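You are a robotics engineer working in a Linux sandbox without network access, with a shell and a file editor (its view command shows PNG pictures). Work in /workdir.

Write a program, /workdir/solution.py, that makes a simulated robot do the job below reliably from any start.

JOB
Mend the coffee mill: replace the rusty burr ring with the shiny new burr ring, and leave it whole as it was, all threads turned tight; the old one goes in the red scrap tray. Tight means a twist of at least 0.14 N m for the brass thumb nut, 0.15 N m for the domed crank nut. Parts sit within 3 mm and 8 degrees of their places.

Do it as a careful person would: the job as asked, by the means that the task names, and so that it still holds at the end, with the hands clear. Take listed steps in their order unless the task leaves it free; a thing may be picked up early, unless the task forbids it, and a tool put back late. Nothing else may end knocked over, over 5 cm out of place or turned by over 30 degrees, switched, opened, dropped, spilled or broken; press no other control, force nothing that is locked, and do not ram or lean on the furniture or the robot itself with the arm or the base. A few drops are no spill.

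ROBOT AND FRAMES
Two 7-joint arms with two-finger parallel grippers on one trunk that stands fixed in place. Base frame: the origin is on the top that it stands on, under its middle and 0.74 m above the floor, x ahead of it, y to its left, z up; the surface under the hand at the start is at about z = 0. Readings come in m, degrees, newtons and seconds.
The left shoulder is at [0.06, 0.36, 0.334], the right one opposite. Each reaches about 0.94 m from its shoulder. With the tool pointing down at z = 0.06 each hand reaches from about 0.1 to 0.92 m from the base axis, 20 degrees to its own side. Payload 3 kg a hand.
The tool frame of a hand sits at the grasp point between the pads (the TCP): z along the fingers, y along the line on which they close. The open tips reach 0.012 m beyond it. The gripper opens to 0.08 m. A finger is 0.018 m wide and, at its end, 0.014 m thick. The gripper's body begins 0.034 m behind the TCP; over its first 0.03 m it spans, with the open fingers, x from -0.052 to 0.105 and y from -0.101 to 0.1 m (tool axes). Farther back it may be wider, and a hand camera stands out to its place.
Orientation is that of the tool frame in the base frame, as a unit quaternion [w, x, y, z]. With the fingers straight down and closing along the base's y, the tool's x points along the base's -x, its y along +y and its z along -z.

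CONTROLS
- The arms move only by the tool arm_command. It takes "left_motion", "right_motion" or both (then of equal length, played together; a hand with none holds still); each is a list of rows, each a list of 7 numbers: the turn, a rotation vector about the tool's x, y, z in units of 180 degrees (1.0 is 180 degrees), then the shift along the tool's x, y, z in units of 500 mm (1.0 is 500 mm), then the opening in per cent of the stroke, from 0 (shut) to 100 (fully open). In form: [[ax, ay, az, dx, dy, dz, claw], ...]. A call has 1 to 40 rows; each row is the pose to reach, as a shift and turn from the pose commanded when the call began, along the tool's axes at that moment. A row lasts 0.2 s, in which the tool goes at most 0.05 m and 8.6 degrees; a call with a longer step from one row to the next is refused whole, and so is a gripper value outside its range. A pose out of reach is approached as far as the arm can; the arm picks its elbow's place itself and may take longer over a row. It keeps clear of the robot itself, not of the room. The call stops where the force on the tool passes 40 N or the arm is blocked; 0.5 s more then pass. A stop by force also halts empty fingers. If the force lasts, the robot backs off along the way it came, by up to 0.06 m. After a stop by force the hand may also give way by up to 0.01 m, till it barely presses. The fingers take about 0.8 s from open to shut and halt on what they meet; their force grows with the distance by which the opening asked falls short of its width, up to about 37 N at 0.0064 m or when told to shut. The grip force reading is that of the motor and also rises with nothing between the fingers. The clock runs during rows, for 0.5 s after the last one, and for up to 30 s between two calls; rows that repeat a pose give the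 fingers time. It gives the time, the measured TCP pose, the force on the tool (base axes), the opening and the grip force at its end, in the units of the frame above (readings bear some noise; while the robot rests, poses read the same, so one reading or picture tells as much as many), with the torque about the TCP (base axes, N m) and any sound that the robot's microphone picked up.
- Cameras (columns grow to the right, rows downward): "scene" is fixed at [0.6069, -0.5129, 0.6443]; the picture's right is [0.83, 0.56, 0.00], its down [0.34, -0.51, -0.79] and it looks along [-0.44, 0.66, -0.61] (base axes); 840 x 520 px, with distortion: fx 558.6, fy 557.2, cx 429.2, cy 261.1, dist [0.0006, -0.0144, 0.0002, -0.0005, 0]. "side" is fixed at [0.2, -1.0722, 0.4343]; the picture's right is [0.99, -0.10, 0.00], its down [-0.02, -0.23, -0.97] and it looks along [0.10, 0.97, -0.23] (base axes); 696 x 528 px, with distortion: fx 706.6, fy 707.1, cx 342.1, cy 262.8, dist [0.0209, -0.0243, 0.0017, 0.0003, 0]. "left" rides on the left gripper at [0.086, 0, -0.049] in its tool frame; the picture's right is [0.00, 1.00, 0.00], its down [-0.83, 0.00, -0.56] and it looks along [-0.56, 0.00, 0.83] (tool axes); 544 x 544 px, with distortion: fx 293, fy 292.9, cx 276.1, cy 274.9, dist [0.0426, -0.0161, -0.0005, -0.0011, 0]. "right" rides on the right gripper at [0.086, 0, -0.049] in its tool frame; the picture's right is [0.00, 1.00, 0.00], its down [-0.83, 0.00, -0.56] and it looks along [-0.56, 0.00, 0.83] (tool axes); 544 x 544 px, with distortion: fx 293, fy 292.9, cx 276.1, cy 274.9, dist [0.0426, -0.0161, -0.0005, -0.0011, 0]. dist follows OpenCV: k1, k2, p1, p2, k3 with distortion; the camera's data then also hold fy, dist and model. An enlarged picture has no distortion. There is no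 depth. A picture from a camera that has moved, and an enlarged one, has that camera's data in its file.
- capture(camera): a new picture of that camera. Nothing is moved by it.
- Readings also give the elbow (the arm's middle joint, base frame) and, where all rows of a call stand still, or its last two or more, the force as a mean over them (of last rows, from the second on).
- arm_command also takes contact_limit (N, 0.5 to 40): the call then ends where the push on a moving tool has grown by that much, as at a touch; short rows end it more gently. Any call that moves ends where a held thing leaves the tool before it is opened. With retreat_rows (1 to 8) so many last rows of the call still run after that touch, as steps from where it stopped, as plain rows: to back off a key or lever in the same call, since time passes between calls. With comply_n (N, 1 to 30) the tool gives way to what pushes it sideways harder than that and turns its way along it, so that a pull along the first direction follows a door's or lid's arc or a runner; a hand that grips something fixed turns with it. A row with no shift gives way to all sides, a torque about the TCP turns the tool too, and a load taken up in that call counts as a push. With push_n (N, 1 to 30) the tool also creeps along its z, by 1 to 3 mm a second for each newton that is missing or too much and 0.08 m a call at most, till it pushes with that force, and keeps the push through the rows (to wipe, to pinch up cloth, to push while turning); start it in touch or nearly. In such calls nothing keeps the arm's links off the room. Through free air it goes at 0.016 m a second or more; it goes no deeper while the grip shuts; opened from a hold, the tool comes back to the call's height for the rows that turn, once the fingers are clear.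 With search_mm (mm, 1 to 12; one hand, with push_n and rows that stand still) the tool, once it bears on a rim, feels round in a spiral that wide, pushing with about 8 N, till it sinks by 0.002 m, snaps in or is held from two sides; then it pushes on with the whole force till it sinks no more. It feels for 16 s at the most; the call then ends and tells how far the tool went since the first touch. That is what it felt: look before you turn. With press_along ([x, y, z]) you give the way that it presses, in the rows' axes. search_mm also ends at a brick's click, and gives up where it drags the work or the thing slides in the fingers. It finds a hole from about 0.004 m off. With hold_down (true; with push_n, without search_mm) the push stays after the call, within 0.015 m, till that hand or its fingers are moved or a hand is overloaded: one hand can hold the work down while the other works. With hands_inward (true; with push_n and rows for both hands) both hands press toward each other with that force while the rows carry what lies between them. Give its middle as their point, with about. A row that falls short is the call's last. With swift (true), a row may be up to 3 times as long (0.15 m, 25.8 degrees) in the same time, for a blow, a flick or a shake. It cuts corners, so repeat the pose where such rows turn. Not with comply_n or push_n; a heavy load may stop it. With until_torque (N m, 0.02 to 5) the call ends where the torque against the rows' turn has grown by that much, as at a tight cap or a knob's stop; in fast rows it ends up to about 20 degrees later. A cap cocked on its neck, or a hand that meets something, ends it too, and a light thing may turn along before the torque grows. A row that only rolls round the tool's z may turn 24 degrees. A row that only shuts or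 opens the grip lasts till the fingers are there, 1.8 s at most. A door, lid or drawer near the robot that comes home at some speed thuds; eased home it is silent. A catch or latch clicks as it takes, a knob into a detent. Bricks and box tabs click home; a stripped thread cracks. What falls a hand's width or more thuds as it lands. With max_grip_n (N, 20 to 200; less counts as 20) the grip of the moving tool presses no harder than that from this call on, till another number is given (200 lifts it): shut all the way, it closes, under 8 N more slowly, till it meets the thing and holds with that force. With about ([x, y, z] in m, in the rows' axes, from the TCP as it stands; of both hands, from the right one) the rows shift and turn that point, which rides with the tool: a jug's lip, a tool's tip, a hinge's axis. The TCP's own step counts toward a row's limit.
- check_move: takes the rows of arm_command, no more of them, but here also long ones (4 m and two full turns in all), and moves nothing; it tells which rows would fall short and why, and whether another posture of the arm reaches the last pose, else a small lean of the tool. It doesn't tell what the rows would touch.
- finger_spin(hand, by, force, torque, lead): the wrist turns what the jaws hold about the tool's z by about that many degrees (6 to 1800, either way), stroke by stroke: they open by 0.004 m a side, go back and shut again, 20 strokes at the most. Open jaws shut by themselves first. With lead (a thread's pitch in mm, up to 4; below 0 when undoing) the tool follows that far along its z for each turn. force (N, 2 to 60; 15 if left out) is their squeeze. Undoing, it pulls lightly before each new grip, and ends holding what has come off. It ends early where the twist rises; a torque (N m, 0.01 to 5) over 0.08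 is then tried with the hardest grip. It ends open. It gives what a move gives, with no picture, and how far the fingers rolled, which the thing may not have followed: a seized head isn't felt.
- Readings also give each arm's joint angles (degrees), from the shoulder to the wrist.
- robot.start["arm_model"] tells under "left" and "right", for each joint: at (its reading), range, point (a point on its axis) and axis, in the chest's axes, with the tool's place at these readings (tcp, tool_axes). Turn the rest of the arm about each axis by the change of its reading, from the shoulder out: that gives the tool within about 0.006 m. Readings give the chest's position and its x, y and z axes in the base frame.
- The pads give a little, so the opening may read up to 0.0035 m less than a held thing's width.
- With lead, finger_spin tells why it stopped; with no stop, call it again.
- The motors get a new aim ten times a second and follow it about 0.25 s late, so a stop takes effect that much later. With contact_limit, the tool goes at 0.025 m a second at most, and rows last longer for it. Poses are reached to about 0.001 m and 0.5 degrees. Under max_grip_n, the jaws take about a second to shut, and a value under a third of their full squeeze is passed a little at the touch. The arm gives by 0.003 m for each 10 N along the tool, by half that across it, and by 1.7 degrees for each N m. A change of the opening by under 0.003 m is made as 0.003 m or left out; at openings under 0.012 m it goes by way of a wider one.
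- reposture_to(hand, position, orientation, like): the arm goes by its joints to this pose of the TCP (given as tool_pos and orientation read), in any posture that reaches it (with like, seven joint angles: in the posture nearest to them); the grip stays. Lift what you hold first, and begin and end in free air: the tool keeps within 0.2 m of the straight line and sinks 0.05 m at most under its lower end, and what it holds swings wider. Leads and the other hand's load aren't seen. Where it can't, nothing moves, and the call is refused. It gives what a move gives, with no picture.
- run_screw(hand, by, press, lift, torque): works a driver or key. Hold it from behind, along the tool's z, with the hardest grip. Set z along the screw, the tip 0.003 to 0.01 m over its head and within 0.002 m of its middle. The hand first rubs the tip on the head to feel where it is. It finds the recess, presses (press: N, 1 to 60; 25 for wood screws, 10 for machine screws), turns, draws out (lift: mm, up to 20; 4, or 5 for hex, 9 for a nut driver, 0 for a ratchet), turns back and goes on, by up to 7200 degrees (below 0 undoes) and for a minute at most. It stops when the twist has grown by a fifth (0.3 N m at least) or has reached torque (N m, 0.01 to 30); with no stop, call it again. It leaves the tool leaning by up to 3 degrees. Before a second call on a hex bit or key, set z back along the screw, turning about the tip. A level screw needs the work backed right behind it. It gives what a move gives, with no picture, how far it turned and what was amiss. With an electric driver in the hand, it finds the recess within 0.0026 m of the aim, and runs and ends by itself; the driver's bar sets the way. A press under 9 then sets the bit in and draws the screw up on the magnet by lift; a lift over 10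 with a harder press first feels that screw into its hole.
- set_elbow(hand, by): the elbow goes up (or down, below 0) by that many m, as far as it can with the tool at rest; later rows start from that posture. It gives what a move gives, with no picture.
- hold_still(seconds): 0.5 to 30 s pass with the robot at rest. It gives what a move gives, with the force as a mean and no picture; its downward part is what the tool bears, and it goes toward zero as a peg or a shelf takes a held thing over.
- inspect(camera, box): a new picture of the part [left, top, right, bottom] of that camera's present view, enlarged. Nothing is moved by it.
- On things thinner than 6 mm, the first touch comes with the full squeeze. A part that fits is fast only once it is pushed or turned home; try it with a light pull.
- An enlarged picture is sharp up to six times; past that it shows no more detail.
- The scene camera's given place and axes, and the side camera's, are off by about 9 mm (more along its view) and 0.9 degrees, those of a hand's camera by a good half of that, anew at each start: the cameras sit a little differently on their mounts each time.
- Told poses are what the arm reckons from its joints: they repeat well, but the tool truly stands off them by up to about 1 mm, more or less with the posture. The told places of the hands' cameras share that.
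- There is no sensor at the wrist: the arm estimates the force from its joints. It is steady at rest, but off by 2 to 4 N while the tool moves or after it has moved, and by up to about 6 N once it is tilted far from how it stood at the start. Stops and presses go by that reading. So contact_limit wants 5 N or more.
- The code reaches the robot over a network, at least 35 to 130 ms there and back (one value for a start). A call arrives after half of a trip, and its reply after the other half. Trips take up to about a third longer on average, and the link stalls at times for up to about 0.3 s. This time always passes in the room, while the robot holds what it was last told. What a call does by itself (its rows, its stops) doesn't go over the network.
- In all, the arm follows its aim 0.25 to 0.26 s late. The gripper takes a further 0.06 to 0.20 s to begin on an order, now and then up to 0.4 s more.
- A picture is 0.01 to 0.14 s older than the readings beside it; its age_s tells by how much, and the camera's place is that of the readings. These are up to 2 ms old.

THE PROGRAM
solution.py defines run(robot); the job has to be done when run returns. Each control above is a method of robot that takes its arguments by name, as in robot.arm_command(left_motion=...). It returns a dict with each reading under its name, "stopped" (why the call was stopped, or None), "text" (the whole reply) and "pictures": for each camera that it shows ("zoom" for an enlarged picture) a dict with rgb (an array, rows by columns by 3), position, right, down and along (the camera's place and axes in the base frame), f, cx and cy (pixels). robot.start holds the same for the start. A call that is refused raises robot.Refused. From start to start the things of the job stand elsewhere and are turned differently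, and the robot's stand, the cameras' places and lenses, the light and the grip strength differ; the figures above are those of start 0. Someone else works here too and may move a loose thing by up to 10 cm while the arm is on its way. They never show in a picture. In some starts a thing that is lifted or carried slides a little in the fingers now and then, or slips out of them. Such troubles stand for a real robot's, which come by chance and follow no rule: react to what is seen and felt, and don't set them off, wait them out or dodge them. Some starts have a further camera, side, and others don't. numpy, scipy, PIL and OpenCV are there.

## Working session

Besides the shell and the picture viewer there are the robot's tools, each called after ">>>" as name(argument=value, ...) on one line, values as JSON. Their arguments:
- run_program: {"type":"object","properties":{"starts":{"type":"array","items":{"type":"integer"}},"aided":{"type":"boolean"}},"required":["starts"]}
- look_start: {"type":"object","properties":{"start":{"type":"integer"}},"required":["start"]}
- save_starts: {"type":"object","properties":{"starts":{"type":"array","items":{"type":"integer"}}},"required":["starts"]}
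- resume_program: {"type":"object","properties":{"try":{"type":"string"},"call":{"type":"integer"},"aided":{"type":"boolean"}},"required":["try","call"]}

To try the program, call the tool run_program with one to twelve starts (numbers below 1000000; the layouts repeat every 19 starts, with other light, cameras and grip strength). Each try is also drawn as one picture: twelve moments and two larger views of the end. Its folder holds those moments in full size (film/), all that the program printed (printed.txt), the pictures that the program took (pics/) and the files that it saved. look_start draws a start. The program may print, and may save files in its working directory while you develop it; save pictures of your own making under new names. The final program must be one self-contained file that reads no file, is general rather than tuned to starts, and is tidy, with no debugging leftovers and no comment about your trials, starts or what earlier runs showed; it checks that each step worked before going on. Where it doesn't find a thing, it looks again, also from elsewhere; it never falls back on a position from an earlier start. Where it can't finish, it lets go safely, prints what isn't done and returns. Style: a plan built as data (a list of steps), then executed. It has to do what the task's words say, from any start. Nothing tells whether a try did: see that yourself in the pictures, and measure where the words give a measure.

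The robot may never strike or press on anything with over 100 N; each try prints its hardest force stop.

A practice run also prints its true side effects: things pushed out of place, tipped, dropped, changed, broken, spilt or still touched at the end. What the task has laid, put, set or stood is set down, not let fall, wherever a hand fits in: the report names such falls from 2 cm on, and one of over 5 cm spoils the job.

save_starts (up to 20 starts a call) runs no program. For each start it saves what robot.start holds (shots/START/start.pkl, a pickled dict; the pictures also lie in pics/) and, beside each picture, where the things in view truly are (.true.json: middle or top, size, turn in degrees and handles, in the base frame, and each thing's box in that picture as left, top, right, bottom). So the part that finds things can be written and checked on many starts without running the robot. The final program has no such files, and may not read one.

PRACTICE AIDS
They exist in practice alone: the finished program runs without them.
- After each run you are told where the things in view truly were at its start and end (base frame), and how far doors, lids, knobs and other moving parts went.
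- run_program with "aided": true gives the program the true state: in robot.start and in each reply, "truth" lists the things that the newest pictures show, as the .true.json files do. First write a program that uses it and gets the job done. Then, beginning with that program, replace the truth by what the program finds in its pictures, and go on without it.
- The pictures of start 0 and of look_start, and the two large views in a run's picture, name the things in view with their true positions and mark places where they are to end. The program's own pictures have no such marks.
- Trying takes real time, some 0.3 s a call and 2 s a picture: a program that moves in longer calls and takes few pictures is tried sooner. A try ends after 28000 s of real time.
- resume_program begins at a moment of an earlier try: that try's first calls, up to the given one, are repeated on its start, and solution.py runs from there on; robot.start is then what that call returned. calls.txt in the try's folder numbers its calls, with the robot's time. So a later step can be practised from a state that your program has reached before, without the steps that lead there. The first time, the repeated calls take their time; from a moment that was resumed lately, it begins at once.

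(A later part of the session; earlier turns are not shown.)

```bash
cd /workdir; cat dev/a4_search.py dev/a5_reach.py dev/a6_arm.py
```

```text
# ---------------------------------------------------------------- finding things by their colours

CELL = 0.004
PLAN_X, PLAN_Y = np.arange(-0.14, 0.8, CELL), np.arange(-0.62, 0.62, CELL)
PLAN_GRID = np.stack(np.meshgrid(PLAN_X, PLAN_Y, indexing='ij'), -1)


def ramp(values, low, high):
    return np.clip((values - low) / (high - low), 0, 1)


def colour_maps(view):
    """How much (0 to 1) each pixel of a wide view has each colour, judged against the table top."""
    rgb = cv2.GaussianBlur(view.image, (0, 0), 1.0) + 4
    rgb /= np.median(rgb[60:330, 100:444].reshape(-1, 3), axis=0)
    value, spread = rgb.max(2), np.ptp(rgb, axis=2) + 1e-6
    hue = (rgb[..., 1] - rgb[..., 2]) / spread + 2 * (rgb[..., 0] < 0.9 * value)
    vivid = ramp(spread / value, 0.18, 0.33)
    bare = (1 - vivid) * ramp(value, 0.35, 0.55)
    red, brass = vivid * ramp(hue, 0.25, 0.15), vivid * ramp(hue, 0.5, 0.6) * ramp(hue, 1.2, 1.0)
    return {'bare': bare, 'filled': 1 - bare, 'dark': ramp(value, 0.8, 0.4), 'red': red, 'brass': brass,
            'brown': vivid * ramp(hue, 0.15, 0.25) * ramp(hue, 0.65, 0.55)}


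def covered(view, shape, margin=3):
    """The pixels that a placed shape takes up."""
    mask = np.zeros(view.image.shape[:2], np.uint8)
    for corners, _ in shape.pieces:
        ahead = corners[view.camera.into(corners)[:, 2] > 0.01]
        if len(ahead) > 2:
            cv2.fillConvexPoly(mask, cv2.convexHull(view.pixels(ahead).astype(np.int32)), 1)
    return cv2.dilate(mask, np.ones((2 * margin + 1,) * 2, np.uint8)) > 0


def inland(area):
    """How far (m) each cell of the plan lies within the outer border of the largest patch of an area."""
    area = np.pad(area, 1).astype(np.uint8)
    border = max(cv2.findContours(area, cv2.RETR_EXTERNAL, cv2.CHAIN_APPROX_SIMPLE)[0], key=cv2.contourArea)
    return CELL * cv2.distanceTransform(cv2.fillPoly(0 * area, [border], 1), cv2.DIST_L2, 5)[1:-1, 1:-1]


def colour_search(views, probes, period, others=Shape(), count=3):
    """The likeliest places (score up to 1, pose) of a thing, given as (colour, weight, height, outline points) probes."""
    yaws = np.arange(0, period, 3.0) if period else [0.0]
    sights = [(view, colour_maps(view), ~covered(view, others + view.hand)) for view in views]
    scores = np.ones((len(yaws), len(PLAN_X), len(PLAN_Y)), np.float32)
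    for colour, weight, z, points in probes:
        level, votes = np.dstack([PLAN_GRID, np.full(PLAN_GRID.shape[:2], z)]), 0
        for view, colours, seen in sights:
            votes = votes + cv2.remap(np.dstack([colours[colour] * seen, seen]).astype(np.float32),
                                      view.pixels(level).astype(np.float32), None, cv2.INTER_LINEAR)
        border = int(np.linalg.norm(points, axis=1).max() / CELL) + 2
        agreement = np.pad((votes[..., 0] + 0.02) / (votes[..., 1] + 0.05), border)
        for score, yaw in zip(scores, yaws):
            cells = border + np.rint(points @ turn('z', yaw)[:2, :2].T / CELL).astype(int)
            mean = sum(agreement[i:i + len(PLAN_X), j:j + len(PLAN_Y)] for i, j in cells) / len(cells)
            score *= mean ** (weight / sum(probe[1] for probe in probes))
    found, best = [], cv2.GaussianBlur(scores.max(0), (0, 0), 0.7)
    for _ in range(count):
        i, j = np.unravel_index(best.argmax(), best.shape)
        found.append((float(best[i, j]), standing(vec(*PLAN_GRID[i, j]), yaws[scores[:, i, j].argmax()])))
        best[np.linalg.norm(PLAN_GRID - PLAN_GRID[i, j], axis=2) < 0.035] = 0
    return found


def rim(length, width, step=0.015):
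    """Points along the sides of an oblong."""
    corners = oblong(length, width)
    return np.concatenate([np.linspace(a, b, int(np.linalg.norm(b - a) / step) + 1, endpoint=False)
                           for a, b in zip(corners, np.roll(corners, -1, 0))])


def on_page(colour, weight, up, across):
    """A probe on the leaning page of the leaflet, `up` from its lower edge."""
    return colour, weight, 0.883 * up, np.array([(x, 0.469 * up) for x in across])


BOX_COLOURS = [('filled', 2, PLATE_TOP, rim(0.116, 0.116)), ('filled', 2, 0.008, rim(0.124, 0.124)),
               ('brown', 1, PLATE_TOP, rim(0.1, 0.1)), ('bare', 1, PLATE_TOP, rim(0.144, 0.144))]
TRAY_COLOURS = [('red', 1, 0.022, rim(0.118, 0.088)), ('red', 1, 0.004, rim(0.06, 0.04)), ('bare', 1, 0.022, rim(0.146, 0.116))]
RING_COLOURS = [('dark', 2, 0.018, disc(0.005, 6)), ('bare', 1, 0.022, disc(0.018, 12)), ('bare', 1, 0, disc(0.042, 16))]
RUSTY_RING_COLOURS = [('filled', 1, 0.022, disc(0.018, 12)), ('brown', 1, 0.022, disc(0.018, 12)), ('bare', 1, 0, disc(0.042, 16))]
THUMB_NUT_COLOURS = [('brass', 2, 0.012, disc(0.006, 6)), ('bare', 1, 0, disc(0.028, 12))]
DOME_NUT_COLOURS = [('dark', 1, 0.008, disc(0.007, 8)), ('bare', 3, 0, disc(0.024, 12))]
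CRANK_COLOURS = [('dark', 1, 0.004, np.linspace((0, 0), (0.06, 0), 8)), ('brown', 1, 0.03, disc(0.005, 4) + [KNOB_REACH, 0]),
                 ('bare', 1, 0, rim(0.14, 0.056) + [0.04, 0])]
HOPPER_COLOURS = [('dark', 1, 0.005, np.array([(x, 0) for x in (-0.075, -0.06, -0.045, 0.045, 0.06, 0.075)])),
                  ('filled', 1, 0.04, disc(0.022, 8)), ('bare', 1, 0, rim(0.19, 0.11))]
LEAFLET_COLOURS = [on_page('brown', 2, 0.034, (-0.12, -0.102, -0.084, 0.072, 0.095, 0.118)),
                   on_page('brown', 2, 0.06, (-0.12, -0.102, -0.084, 0.072, 0.095, 0.112)),
                   on_page('bare', 2, 0.04, (-0.19, -0.15, -0.055, 0, 0.048, 0.145, 0.19)),
                   on_page('brown', 1, 0.124, (-0.165, -0.14, -0.064, -0.04)),
                   on_page('bare', 1, 0.124, (-0.195, -0.102, 0, 0.115, 0.155)),
                   on_page('brown', 1, 0.208, (-0.165, -0.14, -0.06, -0.04, 0.02, 0.08, 0.14, 0.165)),
                   on_page('bare', 1, 0.235, (-0.19, -0.102, -0.008, 0.112, 0.195))]


# ---------------------------------------------------------------- reach and clearance

class Chain:
    """Forward and inverse kinematics of one arm, for many postures at once."""

    def __init__(self, start, side):
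        model = start['arm_model'][side]
        chest = Pose(start['chest position'], np.array(start['chest axes']).T)
        self.at, self.limits = np.radians(model['at']), np.radians(model['range'])
        self.points, self.axes = chest.out(model['point']), unit(np.array(model['axis']) @ chest.R.T)
        self.tcp = chest @ Pose(model['tcp'], Rotation.from_matrix(np.array(model['tool_axes']).T).as_matrix())
        self.shoulder = self.points[0]

    def forward(self, Q):
        R, t = np.tile(np.eye(3), (len(Q), 1, 1)), np.zeros((len(Q), 3))
        points, axes = [], []
        for i, (point, axis) in enumerate(zip(self.points, self.axes)):
            points.append(R @ point + t)
            axes.append(R @ axis)
            K, a = np.cross(np.eye(3), axis), (Q[:, i] - self.at[i])[:, None, None]
            R = R @ (np.eye(3) + np.sin(a) * K + (1 - np.cos(a)) * (K @ K))
            t = points[-1] - R @ point
        return R @ self.tcp.p + t, R @ self.tcp.R, np.stack(points, 1), np.stack(axes, 1)

    def solve(self, goal, Q, rounds=25):
        """Postures near Q that reach the goal, and which of them do."""
        for _ in range(rounds):
            p, R, points, axes = self.forward(Q)
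            error = np.c_[goal.p - p, 0.3 * rotvec(goal.R @ R.transpose(0, 2, 1))]
            reached = np.linalg.norm(error, axis=1) < 5e-4
            if reached.all():
                break
            J = np.concatenate([np.cross(axes, p[:, None] - points), 0.3 * axes], 2)
            step = (J @ np.linalg.solve(J.transpose(0, 2, 1) @ J + 1e-4 * np.eye(6), error[..., None]))[..., 0]
            step *= np.minimum(1, 0.5 / (np.abs(step).max(1, keepdims=True) + 1e-9))
            Q = np.clip(Q + step, self.limits[:, 0], self.limits[:, 1])
        return Q, reached

    def seeds(self, goal):
        """Elbow-up postures with several swivels, wrist bends and rolls, as starts for solve."""
        facing = np.radians(bearing(goal.p - self.shoulder)) * np.sign(self.axes[0][2])
        return np.array([[facing - s, 0.3, s, 2.1, w, 0.7, r] for s in (-0.7, 0.0, 0.5, 1.0)
                         for w in (-1.6, 0.0, 1.6) for r in (-2.9, -0.8, 1.3)])

    def slack(self, Q):
        """Degrees left to the nearest joint limit, or to the stretched elbow."""
        left = np.degrees(np.minimum(Q - self.limits[:, 0], self.limits[:, 1] - Q).min(1))
        return np.minimum(left, np.degrees(Q[:, 3]) - STRETCHED)

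    def balls(self, Q):
        """Centres of the balls (radii LINK_RADII) that stand for the links from the upper arm to the wrist."""
        p, R, points, axes = self.forward(Q)
        shoulder, upper, elbow, wrist = points[:, 0], points[:, 2], points[:, 3], points[:, 4]
        back = -R[:, :, 2]
        bend = elbow + unit(np.cross(axes[:, 3], axes[:, 4])) * 0.0825
        bend = wrist + axes[:, 4] * ((bend - wrist) * axes[:, 4]).sum(1, keepdims=True)
        return np.stack([0.5 * (shoulder + upper), upper, elbow, bend, 0.67 * bend + 0.33 * wrist,
                         0.33 * bend + 0.67 * wrist, wrist, p + 0.24 * back, p + 0.19 * back, p + 0.14 * back], 1)


STRETCHED, KEEP_OUT_MARGIN = 33, 0.024
LINK_RADII = np.array([0.07, 0.08, 0.1, 0.075, 0.065, 0.075, 0.085, 0.055, 0.055, 0.048])
MAST = (lathe((0.047, 0), (0.047, 0.1), sides=12) + prism(oblong(0.162, 0.05), 0.085, 0.118).at(-0.009, 0) +
        rod(vec(0, 0, 0.1), vec(-0.16, 0, 1.0), 0.022))
PEDESTAL = (prism(oblong(0.16, 0.19), 0, 0.08).at(-0.08, 0) + lathe((0.095, 0), (0.09, 0.06), (0.07, 0.15), sides=12) +
            lathe((0.07, 0.15), (0.07, 0.4), sides=12))
KEEP_OUT = PEDESTAL + lathe((0.083, 0.1), (0.083, 0.4), sides=12)
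BACK_WALL = prism(oblong(0.4, 2.0), 0, 1.2).at(0.89, 0)


def hand_balls(width, load=Shape()):
    """The gripper, its camera and what it holds, as balls (x, y, z, radius) in the tool frame."""
    balls = [(0, y, z, 0.023) for y in np.linspace(-0.08, 0.08, 9) for z in (-0.055, -0.085)]
    balls += [(0.091, 0, -0.064, 0.021), (0.096, 0, -0.045, 0.01), (0.06, 0, -0.085, 0.01), (-0.04, 0, -0.058, 0.018), (-0.04, 0, -0.074, 0.018)]
    balls += [(0, -0.065, -0.127, 0.03), (0, 0.07, -0.118, 0.02)]
    for side in (-1, 1):
        balls += [(0, side * (width / 2 + 0.007), 0.002, 0.01), (0, side * (width / 2 + 0.016), -0.022, 0.012)]
    for corners, _ in load.pieces:
        balls += [(*corner, 0.002) for corner in corners[::1 + len(corners) // 12]]
    return np.array(balls)


def clears_ground(pose, ground=0.0):
    """Whether the finger tips, the camera and the body of a leaning hand stay off a level surface."""
    tips = pose.out([(0.009, 0, 0.012), (-0.009, 0, 0.012)])
    body = pose.out([(0.105, 0, -0.036), (-0.052, 0, -0.034), (0, 0.1, -0.034), (0, -0.1, -0.034)])
    return tips[:, 2].min() > ground + 0.0005 and body[:, 2].min() > ground + 0.004


def between(start, goal, shift, angle):
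    """Poses along the straight way from start to goal, in steps of at most shift and angle."""
    count = int(max(1, np.ceil(np.linalg.norm(goal.p - start.p) / shift), np.ceil(start.angle_to(goal) / angle - 1e-6)))
    return [start.toward(goal, (i + 1) / count) for i in range(count)]


def lowest(path):
    return min(path, key=lambda pose: pose.p[2])


Route = namedtuple('Route', 'merit path posture choice')
COMFORTABLE, HOPELESS = 1.87, -9.0


class Planner:
    """Finds postures in which the working arm follows a path, clear of the robot itself and of the things."""

    def __init__(self, chain):
        self.chain, self.body = chain, MAST
        self.own_pedestal = PEDESTAL.at(*chain.shoulder[:2])
        self.pedestals = KEEP_OUT.at(*chain.shoulder[:2]) + KEEP_OUT.at(*chain.shoulder[:2] * [1, -1])

    def mind(self, idle_chain, joints):
        """Takes in how the other arm stands."""
        _, _, points, axes = idle_chain.forward(joints[None])
        shoulder, across = idle_chain.shoulder, 0.11 * axes[0, 1]
        self.body = (MAST + PEDESTAL.at(*shoulder[:2]) + rod(shoulder - across, shoulder + across, 0.07) +
                     rod(shoulder, points[0, 3], 0.07))

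    def link_room(self, Q, things):
        balls = self.chain.balls(Q)
        room = np.minimum((self.body + BACK_WALL + things).distance(balls), balls[..., 2])
        room[:, 5:] = np.minimum(room[:, 5:], self.own_pedestal.distance(balls[:, 5:]))
        return (room - LINK_RADII).min(1)

    def hand_room(self, poses, balls, things):
        """The hand's least clearance from the arms' pedestals and from all else."""
        centres = np.array([pose.out(balls[:, :3]) for pose in poses])
        return [(shape.distance(centres) - balls[:, 3]).min() for shape in (self.pedestals, self.body + BACK_WALL + things)]

    def swing_room(self, start, goal, balls, things):
        """The least clearance on the way by the joints from one posture to another."""
        Q = np.linspace(start, goal, 24)
        p, R, _, _ = self.chain.forward(Q)
        kept_off, room = self.hand_room(map(Pose, p, R), balls, things)
        return min(self.link_room(Q, things).min(), kept_off - 0.01, room, p[:, 2].min() - 0.1)

    def follow(self, path, balls, things, hand_things):
        """The merit (up to 2) of a path and the best posture to begin it in, or None."""
        poses = path[:1] + [pose for a, b in zip(path, path[1:]) for pose in between(a, b, 0.05, 24)]
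        kept_off, room = self.hand_room(poses, balls, hand_things)
        if room < 0.002 or kept_off < 0.008:
            return None
        first, reached = self.chain.solve(path[0], self.chain.seeds(path[0]), 30)
        first = first[reached]
        Q, trail = first, []
        for pose in poses:
            if not len(Q):
                return None
            Q, reached = self.chain.solve(pose, Q, 8)
            kept = reached & (self.chain.slack(Q) > 2)
            first, Q, trail = first[kept], Q[kept], [step[kept] for step in trail + [Q]]
        if not len(Q):
            return None
        flat = np.concatenate(trail)
        slack = self.chain.slack(flat).reshape(len(trail), -1).min(0)
        room = np.minimum(room, self.link_room(flat, things).reshape(len(trail), -1).min(0))
        merit = np.minimum(slack / 15, 1) + np.minimum(room / 0.025, 1) - np.abs(first[:, [2, 4]]) @ [0.35, 0.1]
        merit -= np.clip((KEEP_OUT_MARGIN - kept_off) / 0.003, 0, 2)
        best = np.where(room > 0, merit, HOPELESS).argmax()
        return (merit[best], first[best]) if room[best] > 0 else None

    def routes(self, options, balls, things, hand_things):
        """The usable ones of some (drawback, path, choice) options, best first; the search ends at a comfortable one."""
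        routes, barred = [], {}
        for drawback, path, choice in sorted(options, key=lambda option: option[0]):
            if routes and routes[0].merit > COMFORTABLE - drawback:
                break
            low = lowest(path)
            followed = not barred.get(low) and self.follow(path, balls, things, hand_things)
            if followed:
                routes = sorted(routes + [Route(followed[0] - drawback, path, followed[1], choice)], key=lambda route: -route.merit)
            elif low not in barred:
                barred[low] = not self.follow([low], balls, things, hand_things)
        return routes


# ---------------------------------------------------------------- driving an arm

ROW_SHIFT, ROW_TURN, ROW_ROLL, MAX_ROWS, FULL_OPENING = 0.04, 8.0, 23.9, 40, 0.08


class Trouble(Exception):
    """A step did not go as planned."""


class NoWay(Trouble):
    """The arm can't get where it should."""


class Arm:
    """One arm: its last readings, the pose it was last told (aim), its moves and its camera."""

    def __init__(self, robot, side):
        self.robot, self.side, self.chain = robot, side, Chain(robot.start, side)
        self.note(robot.start)
        self.aim, self.opening, self.mount = self.pose, min(self.width, FULL_OPENING), NOMINAL_MOUNT
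        self.lens = robot.start['pictures'][side]

    def note(self, reply):
        w, x, y, z = reply[self.side + '_orientation']
        self.pose = Pose(reply[self.side + '_tool_pos'], Rotation.from_quat([x, y, z, w]).as_matrix())
        self.joints = np.radians(reply[self.side + '_joint angles'])
        self.width = reply[self.side + '_gripper_width']
        self.force = np.array(reply[self.side + '_ft_force'])
        self.torque = np.array(reply[self.side + '_wrist_torque'])
        self.stopped = reply.get('stopped') or ('out of reach' if 'out of reach' in reply.get('text', '') else None)

    @property
    def sag(self):
        """How far the tool stands above (or below) its aim."""
        return self.pose.p[2] - self.aim.p[2]

    def rows(self, path):
        rows, turned = [], np.zeros(3)
        for pose, opening in path:
            local = self.aim.inv() @ pose
            shortest = rotvec(local.R) / np.pi
            turned = min(shortest, shortest - 2 * unit(shortest), key=lambda way, last=turned: np.linalg.norm(way - last))
            rows.append([*turned.tolist(), *(local.p / 0.5).tolist(), float(100 * min(opening / FULL_OPENING, 1))])
        return {self.side + '_motion': rows}

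    def reaches(self, poses):
        """Whether the robot says that it can pass through these poses from where it stands."""
        return 'fall short' not in self.robot.check_move(**self.rows([(pose, self.opening) for pose in poses]))['text']

    def play(self, path, **limits):
        """Runs a list of (pose, opening) and tells whether it ran to its end."""
        for first in range(0, len(path), MAX_ROWS):
            part = path[first:first + MAX_ROWS]
            self.note(self.robot.arm_command(**self.rows(part), **limits))
            self.aim, self.opening = part[-1]
            if self.stopped:
                self.aim = self.pose
                return False
        return True

    def go(self, goal, opening=None, shift=ROW_SHIFT, rest=0, **limits):
        local = self.aim.inv() @ goal
        rolls_only = np.abs(np.r_[local.p[:2], local.R[:2, 2]]).max() < 1e-7
        poses = between(self.aim, goal, shift, ROW_ROLL if rolls_only else ROW_TURN) + [goal] * rest
        return self.play([(pose, self.opening if opening is None else opening) for pose in poses], **limits)

    def grip(self, opening):
        return self.play([(self.aim, opening)])

    def feel_in(self):
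        """Presses the held thing down and feels round in a spiral till it sinks."""
        self.play([(self.aim, 0)] * 3, push_n=8, search_mm=3, press_along=(-self.aim.R[2]).tolist())
        self.aim = self.pose

    def resists(self, twist):
        """Whether the nut between the fingers withstands this twist (N m) in the way that tightens it."""
        self.note(self.robot.finger_spin(hand=self.side, by=12, force=60, torque=twist, lead=1000 * PITCH))
        self.aim = self.pose
        return 'torque asked' in (self.stopped or '')

    def swing(self, goal, joints):
        """Goes by the joints to a pose in free air; tells whether the robot agreed to."""
        x, y, z, w = Rotation.from_matrix(goal.R).as_quat().tolist()
        try:
            self.note(self.robot.reposture_to(hand=self.side, position=goal.p.tolist(), orientation=[w, x, y, z],
                                              like=np.degrees(joints).tolist()))
        except self.robot.Refused:
            return False
        self.aim = self.pose if self.stopped else goal
        return True

    def fold(self, degrees):
        """Goes to these joint angles; tells whether the robot agreed to."""
        p, R, _, _ = self.chain.forward(np.radians([degrees]))
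        return self.swing(Pose(p[0], R[0]), np.radians(degrees))

    def insist(self, done):
        if not done:
            raise Trouble(f'the {self.side} arm was stopped: {self.stopped}')

    def look(self, point=None, size=0.0, load=Shape()):
        """A picture of `size` m round a point, or of all that the camera sees; the load may hide some of it."""
        side = len(self.lens['rgb'])
        middle, half = np.full(2, side / 2), side / 2
        if point is not None:
            x, y, depth = (self.pose @ self.mount).into(point)
            half = np.clip(self.lens['f'] * size / 2 / max(depth, 0.02), side / 12, half)
            middle = [self.lens['cx'], self.lens['cy']] + self.lens['f'] * np.array([x, y]) / max(depth, 0.02)
        left, top = np.clip(middle - half, 0, side - 2 * half).astype(int).tolist()
        box = [left, top, left + int(2 * half), top + int(2 * half)]
        picture = self.robot.inspect(camera=self.side, box=box)['pictures']['zoom']
        return View(picture, finger_shape(self.width) + load, self.mount)
```

```bash
cd /workdir; cat dev/a7_things.py; sed -n 1,250p dev/a8_worker.py
```

```text
# ---------------------------------------------------------------- the things of the job

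# hold: the tool in the part's frame; fits: whether the part can go into the mill in this grip;
# slide: how far the closing fingers push the part along the tool's y
Grip = namedtuple('Grip', 'hold width drawback fits slide', defaults=[0.0, True, 0.0])
# twist: what counts as tight (N m); floor: the rise under which the hand does not follow the nut down;
# sectors: (lowest, highest) tool yaws in the mill's frame that leave room for strokes
Thread = namedtuple('Thread', 'twist floor sectors')
# How a fallen part is met. rests: the (tip, roll) in which it may lie, besides upright;
# handle: the piece by which it is taken then; point: where on that piece
Fallen = namedtuple('Fallen', 'rests handle point')
# period: the turn after which it looks the same (0: round); spins: the turns that leave it as good as it was;
# entry: how far over its seat it is clear of the spindle or stud; play: how far over it it may be let go
Kind = namedtuple('Kind', 'shape colours period spins grips entry play fallen thread', defaults=[(0,), (), 0.0, 0.0, None, None])

ANY_SPIN, SQUARELY = range(0, 360, 15), Pose(0 * UP)
RING_KIND = Kind(
    RING, RING_COLOURS, 180, (0, 180),
    [Grip(tool(0.024 * UP + 0.006 * heading(yaw), yaw, 45), 0.044 if yaw else 0.036, 0.45 * bool(yaw)) for yaw in (0, 105, 135)],
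    0.096, 0.004, Fallen([(90, roll) for roll in (15, 45, 90, 135, 165)], RING, 0.013 * UP))
HOPPER_KIND = Kind(
    HOPPER, HOPPER_COLOURS, 180, (0,), [Grip(tool(0.055 * UP, yaw), 0.0638) for yaw in ANY_SPIN],
    0.089, 0.0035, Fallen([(87, 76), (87, 90), (87, 104), (180, 0)], CUP, 0.047 * UP))
CRANK_KIND = Kind(
    CRANK, CRANK_COLOURS, 360, (0,), [Grip(tool(0.014 * UP, yaw), 0.0193, 0.001 * abs(yaw)) for yaw in (0, 15, -15, 180, 165, -165)],
    0.032, 0.005, Fallen([(90, 90), (90, -90)], KNOB.at(KNOB_REACH, 0), vec(KNOB_REACH, 0, 0.026)))
KNOB_GRIPS = [Grip(tool(vec(KNOB_REACH, 0, 0.029), yaw), 0.023, 0.002 * abs(wrap(yaw, 180))) for yaw in (0, 30, -30, 150, 180, 210)]
SPINDLE_GRIPS = [Grip(tool(0.175 * UP, yaw), 0.005) for yaw in range(0, 360, 45)]
THUMB_NUT_KIND = Kind(
    THUMB_NUT, THUMB_NUT_COLOURS, 0, ANY_SPIN, [Grip(tool(0.0135 * UP, 0), 0.0209)],
    0.018, 0.002, Fallen([(45, 0), (90, 0), (180, 0)], THUMB_NUT, 0.012 * UP),
    Thread(0.14, 0.0055, [(middle + low, middle + high) for middle in (STUD_BEARING, STUD_BEARING + 180)
                          for low, high in product(np.linspace(-47.5, 47.5, 5), repeat=2) if low < high]))
DOME_NUT_KIND = Kind(
    DOME_NUT, DOME_NUT_COLOURS, 0, ANY_SPIN, [Grip(tool(0.0133 * UP, 0), 0.023)],
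    0.018, 0.002, Fallen([(48, 0), (90, 0), (180, 0)], DOME_NUT, 0.012 * UP),
    Thread(0.15, 0.0, [(low, low + span) for span in (167, 119, 71, 47) for low in range(0, 360, 20)]))


def settled(pose):
    """Whether a thing with this pose stands upright on the table or in the tray."""
    return pose.tilt < 0.1 and pose.p[2] < TRAY_FLOOR + 1e-4


def righted(pose):
    """The pose that a leaning thing drops back into."""
    return standing(pose.p * [1, 1, 0], bearing(Rotation.align_vectors([UP], [pose.R[:, 2]])[0].apply(pose.R[:, 0])))


class Thing:
    """A thing on the table, or a part with its seat in the mill's frame.

    A part is fitted while it is on its spindle or stud, where it may stand askew or at a rise over its seat.
    It is astray from a fall till it has been seen standing upright again.
    """

    def __init__(self, name, kind, seat=None, fitted=False):
        self.name, self.kind, self.seat, self.fitted = name, kind, seat, fitted
        self.pose, self.met, self.known, self.astray = None, False, False, False
        self.rise, self.askew, self.spurned = 0.0, SQUARELY, []
        self.shifts, self.vain_shifts, self.vain_hunts = 0, 0, 0
        corners = kind.shape.corners
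        self.middle = (corners.min(0) + corners.max(0)) / 2
        self.radius = np.linalg.norm(corners - self.middle, axis=1).max()
        self.small = bool(self.radius < 0.04)

    @property
    def perch(self):
        """Its pose in the mill's frame while it is on its spindle or stud."""
        return (self.seat @ self.askew).raised(self.rise)

    @property
    def lift(self):
        """How far over its seated place the fingers take it on the mill."""
        return max(self.rise, self.kind.thread.floor) if self.kind.thread else self.rise

    def note_perch(self, off):
        """Notes that it is on its spindle or stud, at this pose against its seat."""
        yaw = wrap(off.yaw, self.kind.period) if self.kind.period else 0.0
        seated = np.hypot(*off.p[:2]) < 0.004 and off.p[2] < 0.0045 and off.tilt < 7 and abs(yaw) < 15
        self.fitted, self.astray, self.rise = True, False, 0.0 if seated else max(off.p[2], 0.001)
        self.askew = SQUARELY if seated or self.kind.thread else standing(off.p * [1, 1, 0], yaw)

    def laid(self, R):
        """The pose in which it touches the ground with these axes, its middle over the origin."""
        return Pose(-R @ self.middle * [1, 1, 0] - (self.kind.shape.corners @ R[2]).min() * UP, R)


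class Scene:
    """Where the things are believed to be."""

    def __init__(self):
        self.mill = Thing('coffee mill', Kind(BOX, BOX_COLOURS, 90))
        self.tray = Thing('scrap tray', Kind(TRAY, TRAY_COLOURS, 180))
        self.leaflet = Thing('leaflet', Kind(LEAFLET, LEAFLET_COLOURS, 360))
        self.parts = [Thing('domed nut', DOME_NUT_KIND, standing(0.161 * UP), True),
                      Thing('crank', CRANK_KIND, standing(0.147 * UP), True),
                      Thing('first thumb nut', THUMB_NUT_KIND, standing(STUDS[0] + 0.095 * UP), True),
                      Thing('second thumb nut', THUMB_NUT_KIND, standing(STUDS[1] + 0.095 * UP), True),
                      Thing('hopper', HOPPER_KIND, standing(PLATE_TOP * UP, STUD_BEARING), True),
                      Thing('rusty burr ring', RING_KIND._replace(colours=RUSTY_RING_COLOURS), standing(0.082 * UP), True),
                      Thing('new burr ring', RING_KIND, standing(0.082 * UP))]
        self.things = {thing.name: thing for thing in [self.mill, self.tray, self.leaflet] + self.parts}
        self.first_yaw, self.awkward_yaws, self.mill_carried = None, [], np.zeros(3)

    @property
    def mill_aside(self):
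        """Whether the mill has been carried off its place."""
        return np.linalg.norm(self.mill_carried) > 0.02

    def pose(self, thing):
        return self.mill.pose @ thing.perch if thing.fitted else thing.pose

    def shape(self, thing, without=()):
        """A thing's shape in its own frame; the mill's takes in the parts that are on it."""
        parts = [part for part in self.parts if part.fitted and thing is self.mill and part not in without]
        return sum((part.kind.shape.placed(part.perch) for part in parts), thing.kind.shape)

    @property
    def loose(self):
        """The things that are not on their seats, nor in the hand, nor lost."""
        return [thing for thing in self.things.values() if thing.pose and not thing.fitted and (thing.known or not thing.astray)]

    def bulk(self, *without):
        """The shape of all that stands on the table but for some things."""
        return sum((self.shape(thing, without).placed(thing.pose) for thing in self.loose if thing not in without), Shape())

    def in_tray(self, points):
        return (np.abs(self.tray.pose.into(points)) < [0.055, 0.04, 0.03]).all(-1)


# ---------------------------------------------------------------- moving about

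TRAVEL_HEIGHT, OVERVIEW_HEIGHT, HOVER = 0.26, 0.46, 0.06
READY = [0, -15, 0, 105, 0, 90, 0]

# inside: the part in the tool's frame; seen: the same as the last picture showed it
Load = namedtuple('Load', 'part grip inside seen')


class Pilot:
    """Gets the working arm about the table, with the other one out of its way."""

    def __init__(self, robot):
        self.arm, self.idle = self.right, self.left = Arm(robot, 'right'), Arm(robot, 'left')
        self.scene, self.planner = Scene(), Planner(self.arm.chain)
        self.load, self.way_out = None, []

    @property
    def load_shape(self):
        return self.load.part.kind.shape.placed(self.load.inside) if self.load else Shape()

    def balls(self, width=None):
        return hand_balls(self.arm.width if width is None else width, self.load_shape)

    def stow_idle_arm(self):
        """Folds the idle arm up and turns it away from the mill."""
        idle, mill = self.idle, self.scene.mill.pose
        away = abs(bearing(idle.chain.shoulder - mill.p)) if mill else 140
        idle.fold([-np.clip(away, 100, 160), 25, 0, 50, 0, 95, 0])
        self.planner.mind(idle.chain, idle.joints)

    def change_arms(self):
        self.rise(0.4)
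        self.arm.fold(READY)
        self.arm, self.idle, self.planner = self.idle, self.arm, Planner(self.idle.chain)
        self.stow_idle_arm()
        self.arm.fold(READY)

    def rise(self, height=TRAVEL_HEIGHT):
        """Backs out the way the hand came, and goes up to a height."""
        arm = self.arm
        while self.way_out:
            step = self.way_out[-1] - arm.aim.p
            if step[2] > 0.002:
                arm.insist(arm.go(arm.aim.shifted(step if np.hypot(*step[:2]) > 0.02 else step * UP)) or arm.stopped == 'out of reach')
            self.way_out.pop()
        if arm.aim.p[2] < height - 0.002:
            arm.insist(arm.go(arm.aim.at_height(height)) or arm.stopped == 'out of reach')

    def ease_wrist(self):
        """Rolls the hand away from the ends of its range."""
        arm = self.arm
        back = np.degrees(arm.chain.limits[6].mean() - arm.joints[6]) * (arm.chain.axes[6] @ arm.chain.tcp.R[:, 2])
        arm.go(arm.aim @ Pose(0 * UP, turn('z', np.clip(back, -30, 30))))

    def swings(self, route):
        """Ways by the joints to a pose over the start of a route, as (room, height, pose, posture), the roomy and low ones first."""
        arm, chain, things, swings = self.arm, self.arm.chain, self.scene.bulk(), []
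        for aside, height in product((0, 0.08), TRAVEL_HEIGHT + np.array([0, 0.06, 0.12, 0.18])):
            over = route.path[0].at_height(max(height, route.path[0].p[2])).shifted(aside * heading(-50))
            start, up = chain.solve(arm.aim.at_height(max(height, arm.aim.p[2])), arm.joints[None])
            goal, reached = chain.solve(over, route.posture[None])
            if up[0] and reached[0]:
                swings.append((self.planner.swing_room(start[0], goal[0], self.balls(), things), height, over, goal[0]))
        return sorted(swings, key=lambda swing: 0.05 * swing[1] - min(swing[0], 0.027))

    def travel(self, route):
        """Goes up, over the things and to the first pose of a route; a wide swing is made in stages."""
        arm = self.arm
        self.rise()
        for stages in (1, 3):
            swings = self.swings(route)
            for _, height, over, posture in swings if stages == 1 else [swing for swing in swings[:1] if swing[0] > 0.015]:
                self.rise(height)
                stops = np.degrees(np.linspace(arm.joints, posture, stages + 1)[1:-1])
                if all(arm.fold(stop) and not arm.stopped for stop in stops) and arm.swing(over, posture):
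                    arm.insist(not arm.stopped)
                    return arm.go(route.path[0]) or arm.insist(arm.stopped == 'out of reach')
        self.rise(min(arm.aim.p[2] + 0.04, OVERVIEW_HEIGHT))
        self.ease_wrist()
        return False

    def routes(self, options, width=None, spared=(), planner=None):
        """The usable ones of some paths, best first; the hand may come close to the spared things."""
        return (planner or self.planner).routes(options, self.balls(width), self.scene.bulk(), self.scene.bulk(*spared))

    def ease(self, options, width=None, spared=(), planner=None):
        """The merit of the best of some paths."""
        return max((route.merit for route in self.routes(options, width, spared, planner)), default=HOPELESS)

    def begin(self, options, width=None, spared=()):
        """Brings the tool to the start of the best of some paths, and gives that route."""
        for _ in range(8):
            routes = self.routes(options, width, spared)
            if not routes:
                break
            path = routes[0].path
            if self.travel(routes[0]) and self.arm.reaches(path):
                self.way_out = [pose.p for pose in path[:path.index(lowest(path))]]
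                return routes[0]
            options = [(drawback + 0.2 * (lowest(other).angle_to(lowest(path)) < 10), other, choice)
                       for drawback, other, choice in options if other is not path]
        raise NoWay('the hand finds no way there')


# ---------------------------------------------------------------- looking for things

OVERVIEW_PLACES = [vec(0.27, -0.15), vec(0.27, 0.19), vec(0.42, 0.0), vec(0.2, 0.03), vec(0.4, 0.36), vec(0.42, -0.36)]
GOOD_COLOUR, GOOD_MATCH, SURE_MATCH, GOOD_EVIDENCE, SURE_EVIDENCE = 0.7, 0.33, 0.53, 0.27, 0.38
ROUND_ON_TABLE = ON_TABLE * [1, 1, 1, 1, 1, 0]
SEARCH_REACH = 0.07
LEDGES = (0.092, 0.144)

# score: the evidence of each picture by itself; support: how well all of them agree on the pose
Sighting = namedtuple('Sighting', 'pose score support')


def on_mill(point):
    return point[2] > 0.06


class Finder(Pilot):
    """Keeps the scene up to date with the camera of the working hand."""

    def __init__(self, robot):
        super().__init__(robot)
        self.overviews, self.bare = [], np.zeros(PLAN_GRID.shape[:2], bool)

    def go_over(self, place):
        """Holds the camera high over a place, looking down."""
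        self.begin([(0.004 * abs(yaw - 10) + 0.46 - height + 2 * short,
                     [tool(vec(*place[:2], height) + (0.06 - short) * heading(yaw), yaw, 22 - 140 * short)], None)
                    for yaw in range(-80, 131, 30) for height in (OVERVIEW_HEIGHT, 0.38) for short in (0, 0.15)])
        self.arm.insist(self.arm.go(self.arm.aim, None if self.load else FULL_OPENING))

    def add_overview(self, place):
        self.go_over(place)
        self.overviews.append(self.arm.look(load=self.load_shape))

    def in_the_way(self, thing):
        """All that may hide a thing."""
        return self.scene.bulk(thing) + self.planner.body + self.planner.own_pedestal

    def look_at(self, thing, pose=None):
        return self.arm.look((pose or self.scene.pose(thing)).out(thing.middle), 1.7 * thing.radius + 0.03, self.load_shape)

    def views_from(self, poses, look):
        views = []
        for pose in poses:
            self.arm.insist(self.arm.go(pose, rest=1))
            views.append(look())
        return views

    def best_match(self, thing, views, guesses, reach):
        """The pose near one of the guesses that the pictures bear out best, and its support."""
        shape, others = self.scene.shape(thing), self.in_the_way(thing)

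        def fit(guess, reach):
            if settled(guess):
                return match(views, shape, guess, ON_TABLE if thing.kind.period else ROUND_ON_TABLE, reach, others)
            level = standing(guess.out(thing.middle))
            found, support = match(views, shape.placed(level.inv() @ guess), level, ADRIFT if len(views) > 1 else ON_TABLE, reach, others)
            found = found @ level.inv() @ guess
            ground = TRAY_FLOOR * self.scene.in_tray(found.p)
            stands = found.tilt < 8 and abs(found.p[2] - ground) < 0.004
            return fit(righted(found).raised(ground), reach) if stands else (found, support)

        return fit(max((fit(guess, reach) for guess in guesses), key=lambda found: found[1])[0], 0.002)

    def wider_match(self, thing, views, guesses, reach):
        """The same, with a second try from shifted and turned places if the first is not convincing."""
        pose, support = self.best_match(thing, views, guesses, reach)
        if support > SURE_MATCH:
            return pose, support
        shifted = [guesses[0].shifted(0.007 * heading(way)).spun(spin) for way in range(0, 360, 90) for spin in (-6, 6)]
        turned = [guesses[0].spun(spin) for spin in range(-42, 43, 7) if not thing.small]
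        return self.best_match(thing, views, [pose] + shifted + turned, 0.007)

    def guesses(self, thing, least=GOOD_COLOUR):
        """Places in the overviews that have a thing's colours."""
        period = 0 if thing.small else thing.kind.period
        found = colour_search(self.overviews, thing.kind.colours, period, self.in_the_way(thing))
        return [guess for score, guess in found if score > least]

    def identify(self, thing, guess):
        """Looks closely at a place and notes the thing's pose if it stands there."""
        self.go_over(guess.p)
        period = thing.kind.period or 360
        spins = range(0, period, 20) if thing.kind.period and thing.small else range(0, 360, period)
        if thing.met and not thing.small:
            spins = [thing.pose.yaw - guess.yaw + wrap(guess.yaw - thing.pose.yaw, period)]
        fit = self.best_match if thing.small else self.wider_match
        pose, support = fit(thing, [self.look_at(thing, guess)], [guess.spun(spin) for spin in spins], 0.007)
        if support > GOOD_MATCH:
            thing.pose, thing.known, thing.met = pose, True, True
        return thing.known

    def seek(self, thing, afresh):
        """Searches for an upright thing: over the place where it last was, then from other places."""
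        if afresh:
            self.overviews = []
        if thing.met and self.identify(thing, thing.pose):
            return
        for place in [None] * (not afresh) + ([thing.pose.p] if thing.pose else []) + OVERVIEW_PLACES:
            if place is not None:
                self.add_overview(place)
            if any(self.identify(thing, guess) for guess in self.guesses(thing)):
                return

    def find(self, thing, afresh=True):
        thing.known = False
        if not thing.astray:
            self.seek(thing, afresh)
        if not thing.known and thing.met and thing.kind.fallen:
            self.hunt(thing)
        if not thing.known:
            raise Trouble(f'the {thing.name} was not found')

    def measure(self, thing, poses):
        """Looks at a thing from some poses and notes where exactly it is; it has to be about where it was believed."""
        views, believed = self.views_from(poses, partial(self.look_at, thing)), thing.pose
        if thing.small and all(self.in_the_way(thing).hides(believed.out([thing.middle]), view.camera.p)[0] for view in views):
            return
        pose, support = self.wider_match(thing, views, [believed], 0.005)
        thing.known = support > GOOD_MATCH
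        if thing.kind.fallen and support < SURE_MATCH:
            score = evidence(views, thing.kind.shape.placed(pose), self.in_the_way(thing))
            other = self.locate(thing, views, believed.out(thing.middle), 0.015)
            if other.score > GOOD_EVIDENCE and other.score + other.support > score + support + 0.15:
                pose, thing.known = other.pose, True
            elif thing.astray:
                thing.known = score > 0.6 * GOOD_EVIDENCE and thing.known
        if not thing.known:
            raise Trouble(f'the {thing.name} is not where it was')
        thing.pose, thing.astray = pose, not settled(pose)
        if np.linalg.norm(pose.p - believed.p) > 0.008 or pose.angle_to(believed) > 12 or settled(pose) != settled(believed):
            raise Trouble(f'the {thing.name} has moved')

    # ---- parts that have fallen

    def resting_places(self, part, spot, reach):
        """Patches of points round a spot, on the table or up on the mill, each with a way in which a part could lie there."""
        others, step = self.in_the_way(part), part.radius / 10
        offsets = np.arange(-reach, reach + step, step)
        strips = np.array_split(offsets, 1 + len(offsets) // 24)
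        for xs, ys, level in product(strips, strips, LEDGES if on_mill(spot) else [0]):
            points = layer(spot[:2] + list(product(xs, ys)), level)
            points[:, 2] += TRAY_FLOOR * self.scene.in_tray(points)
```

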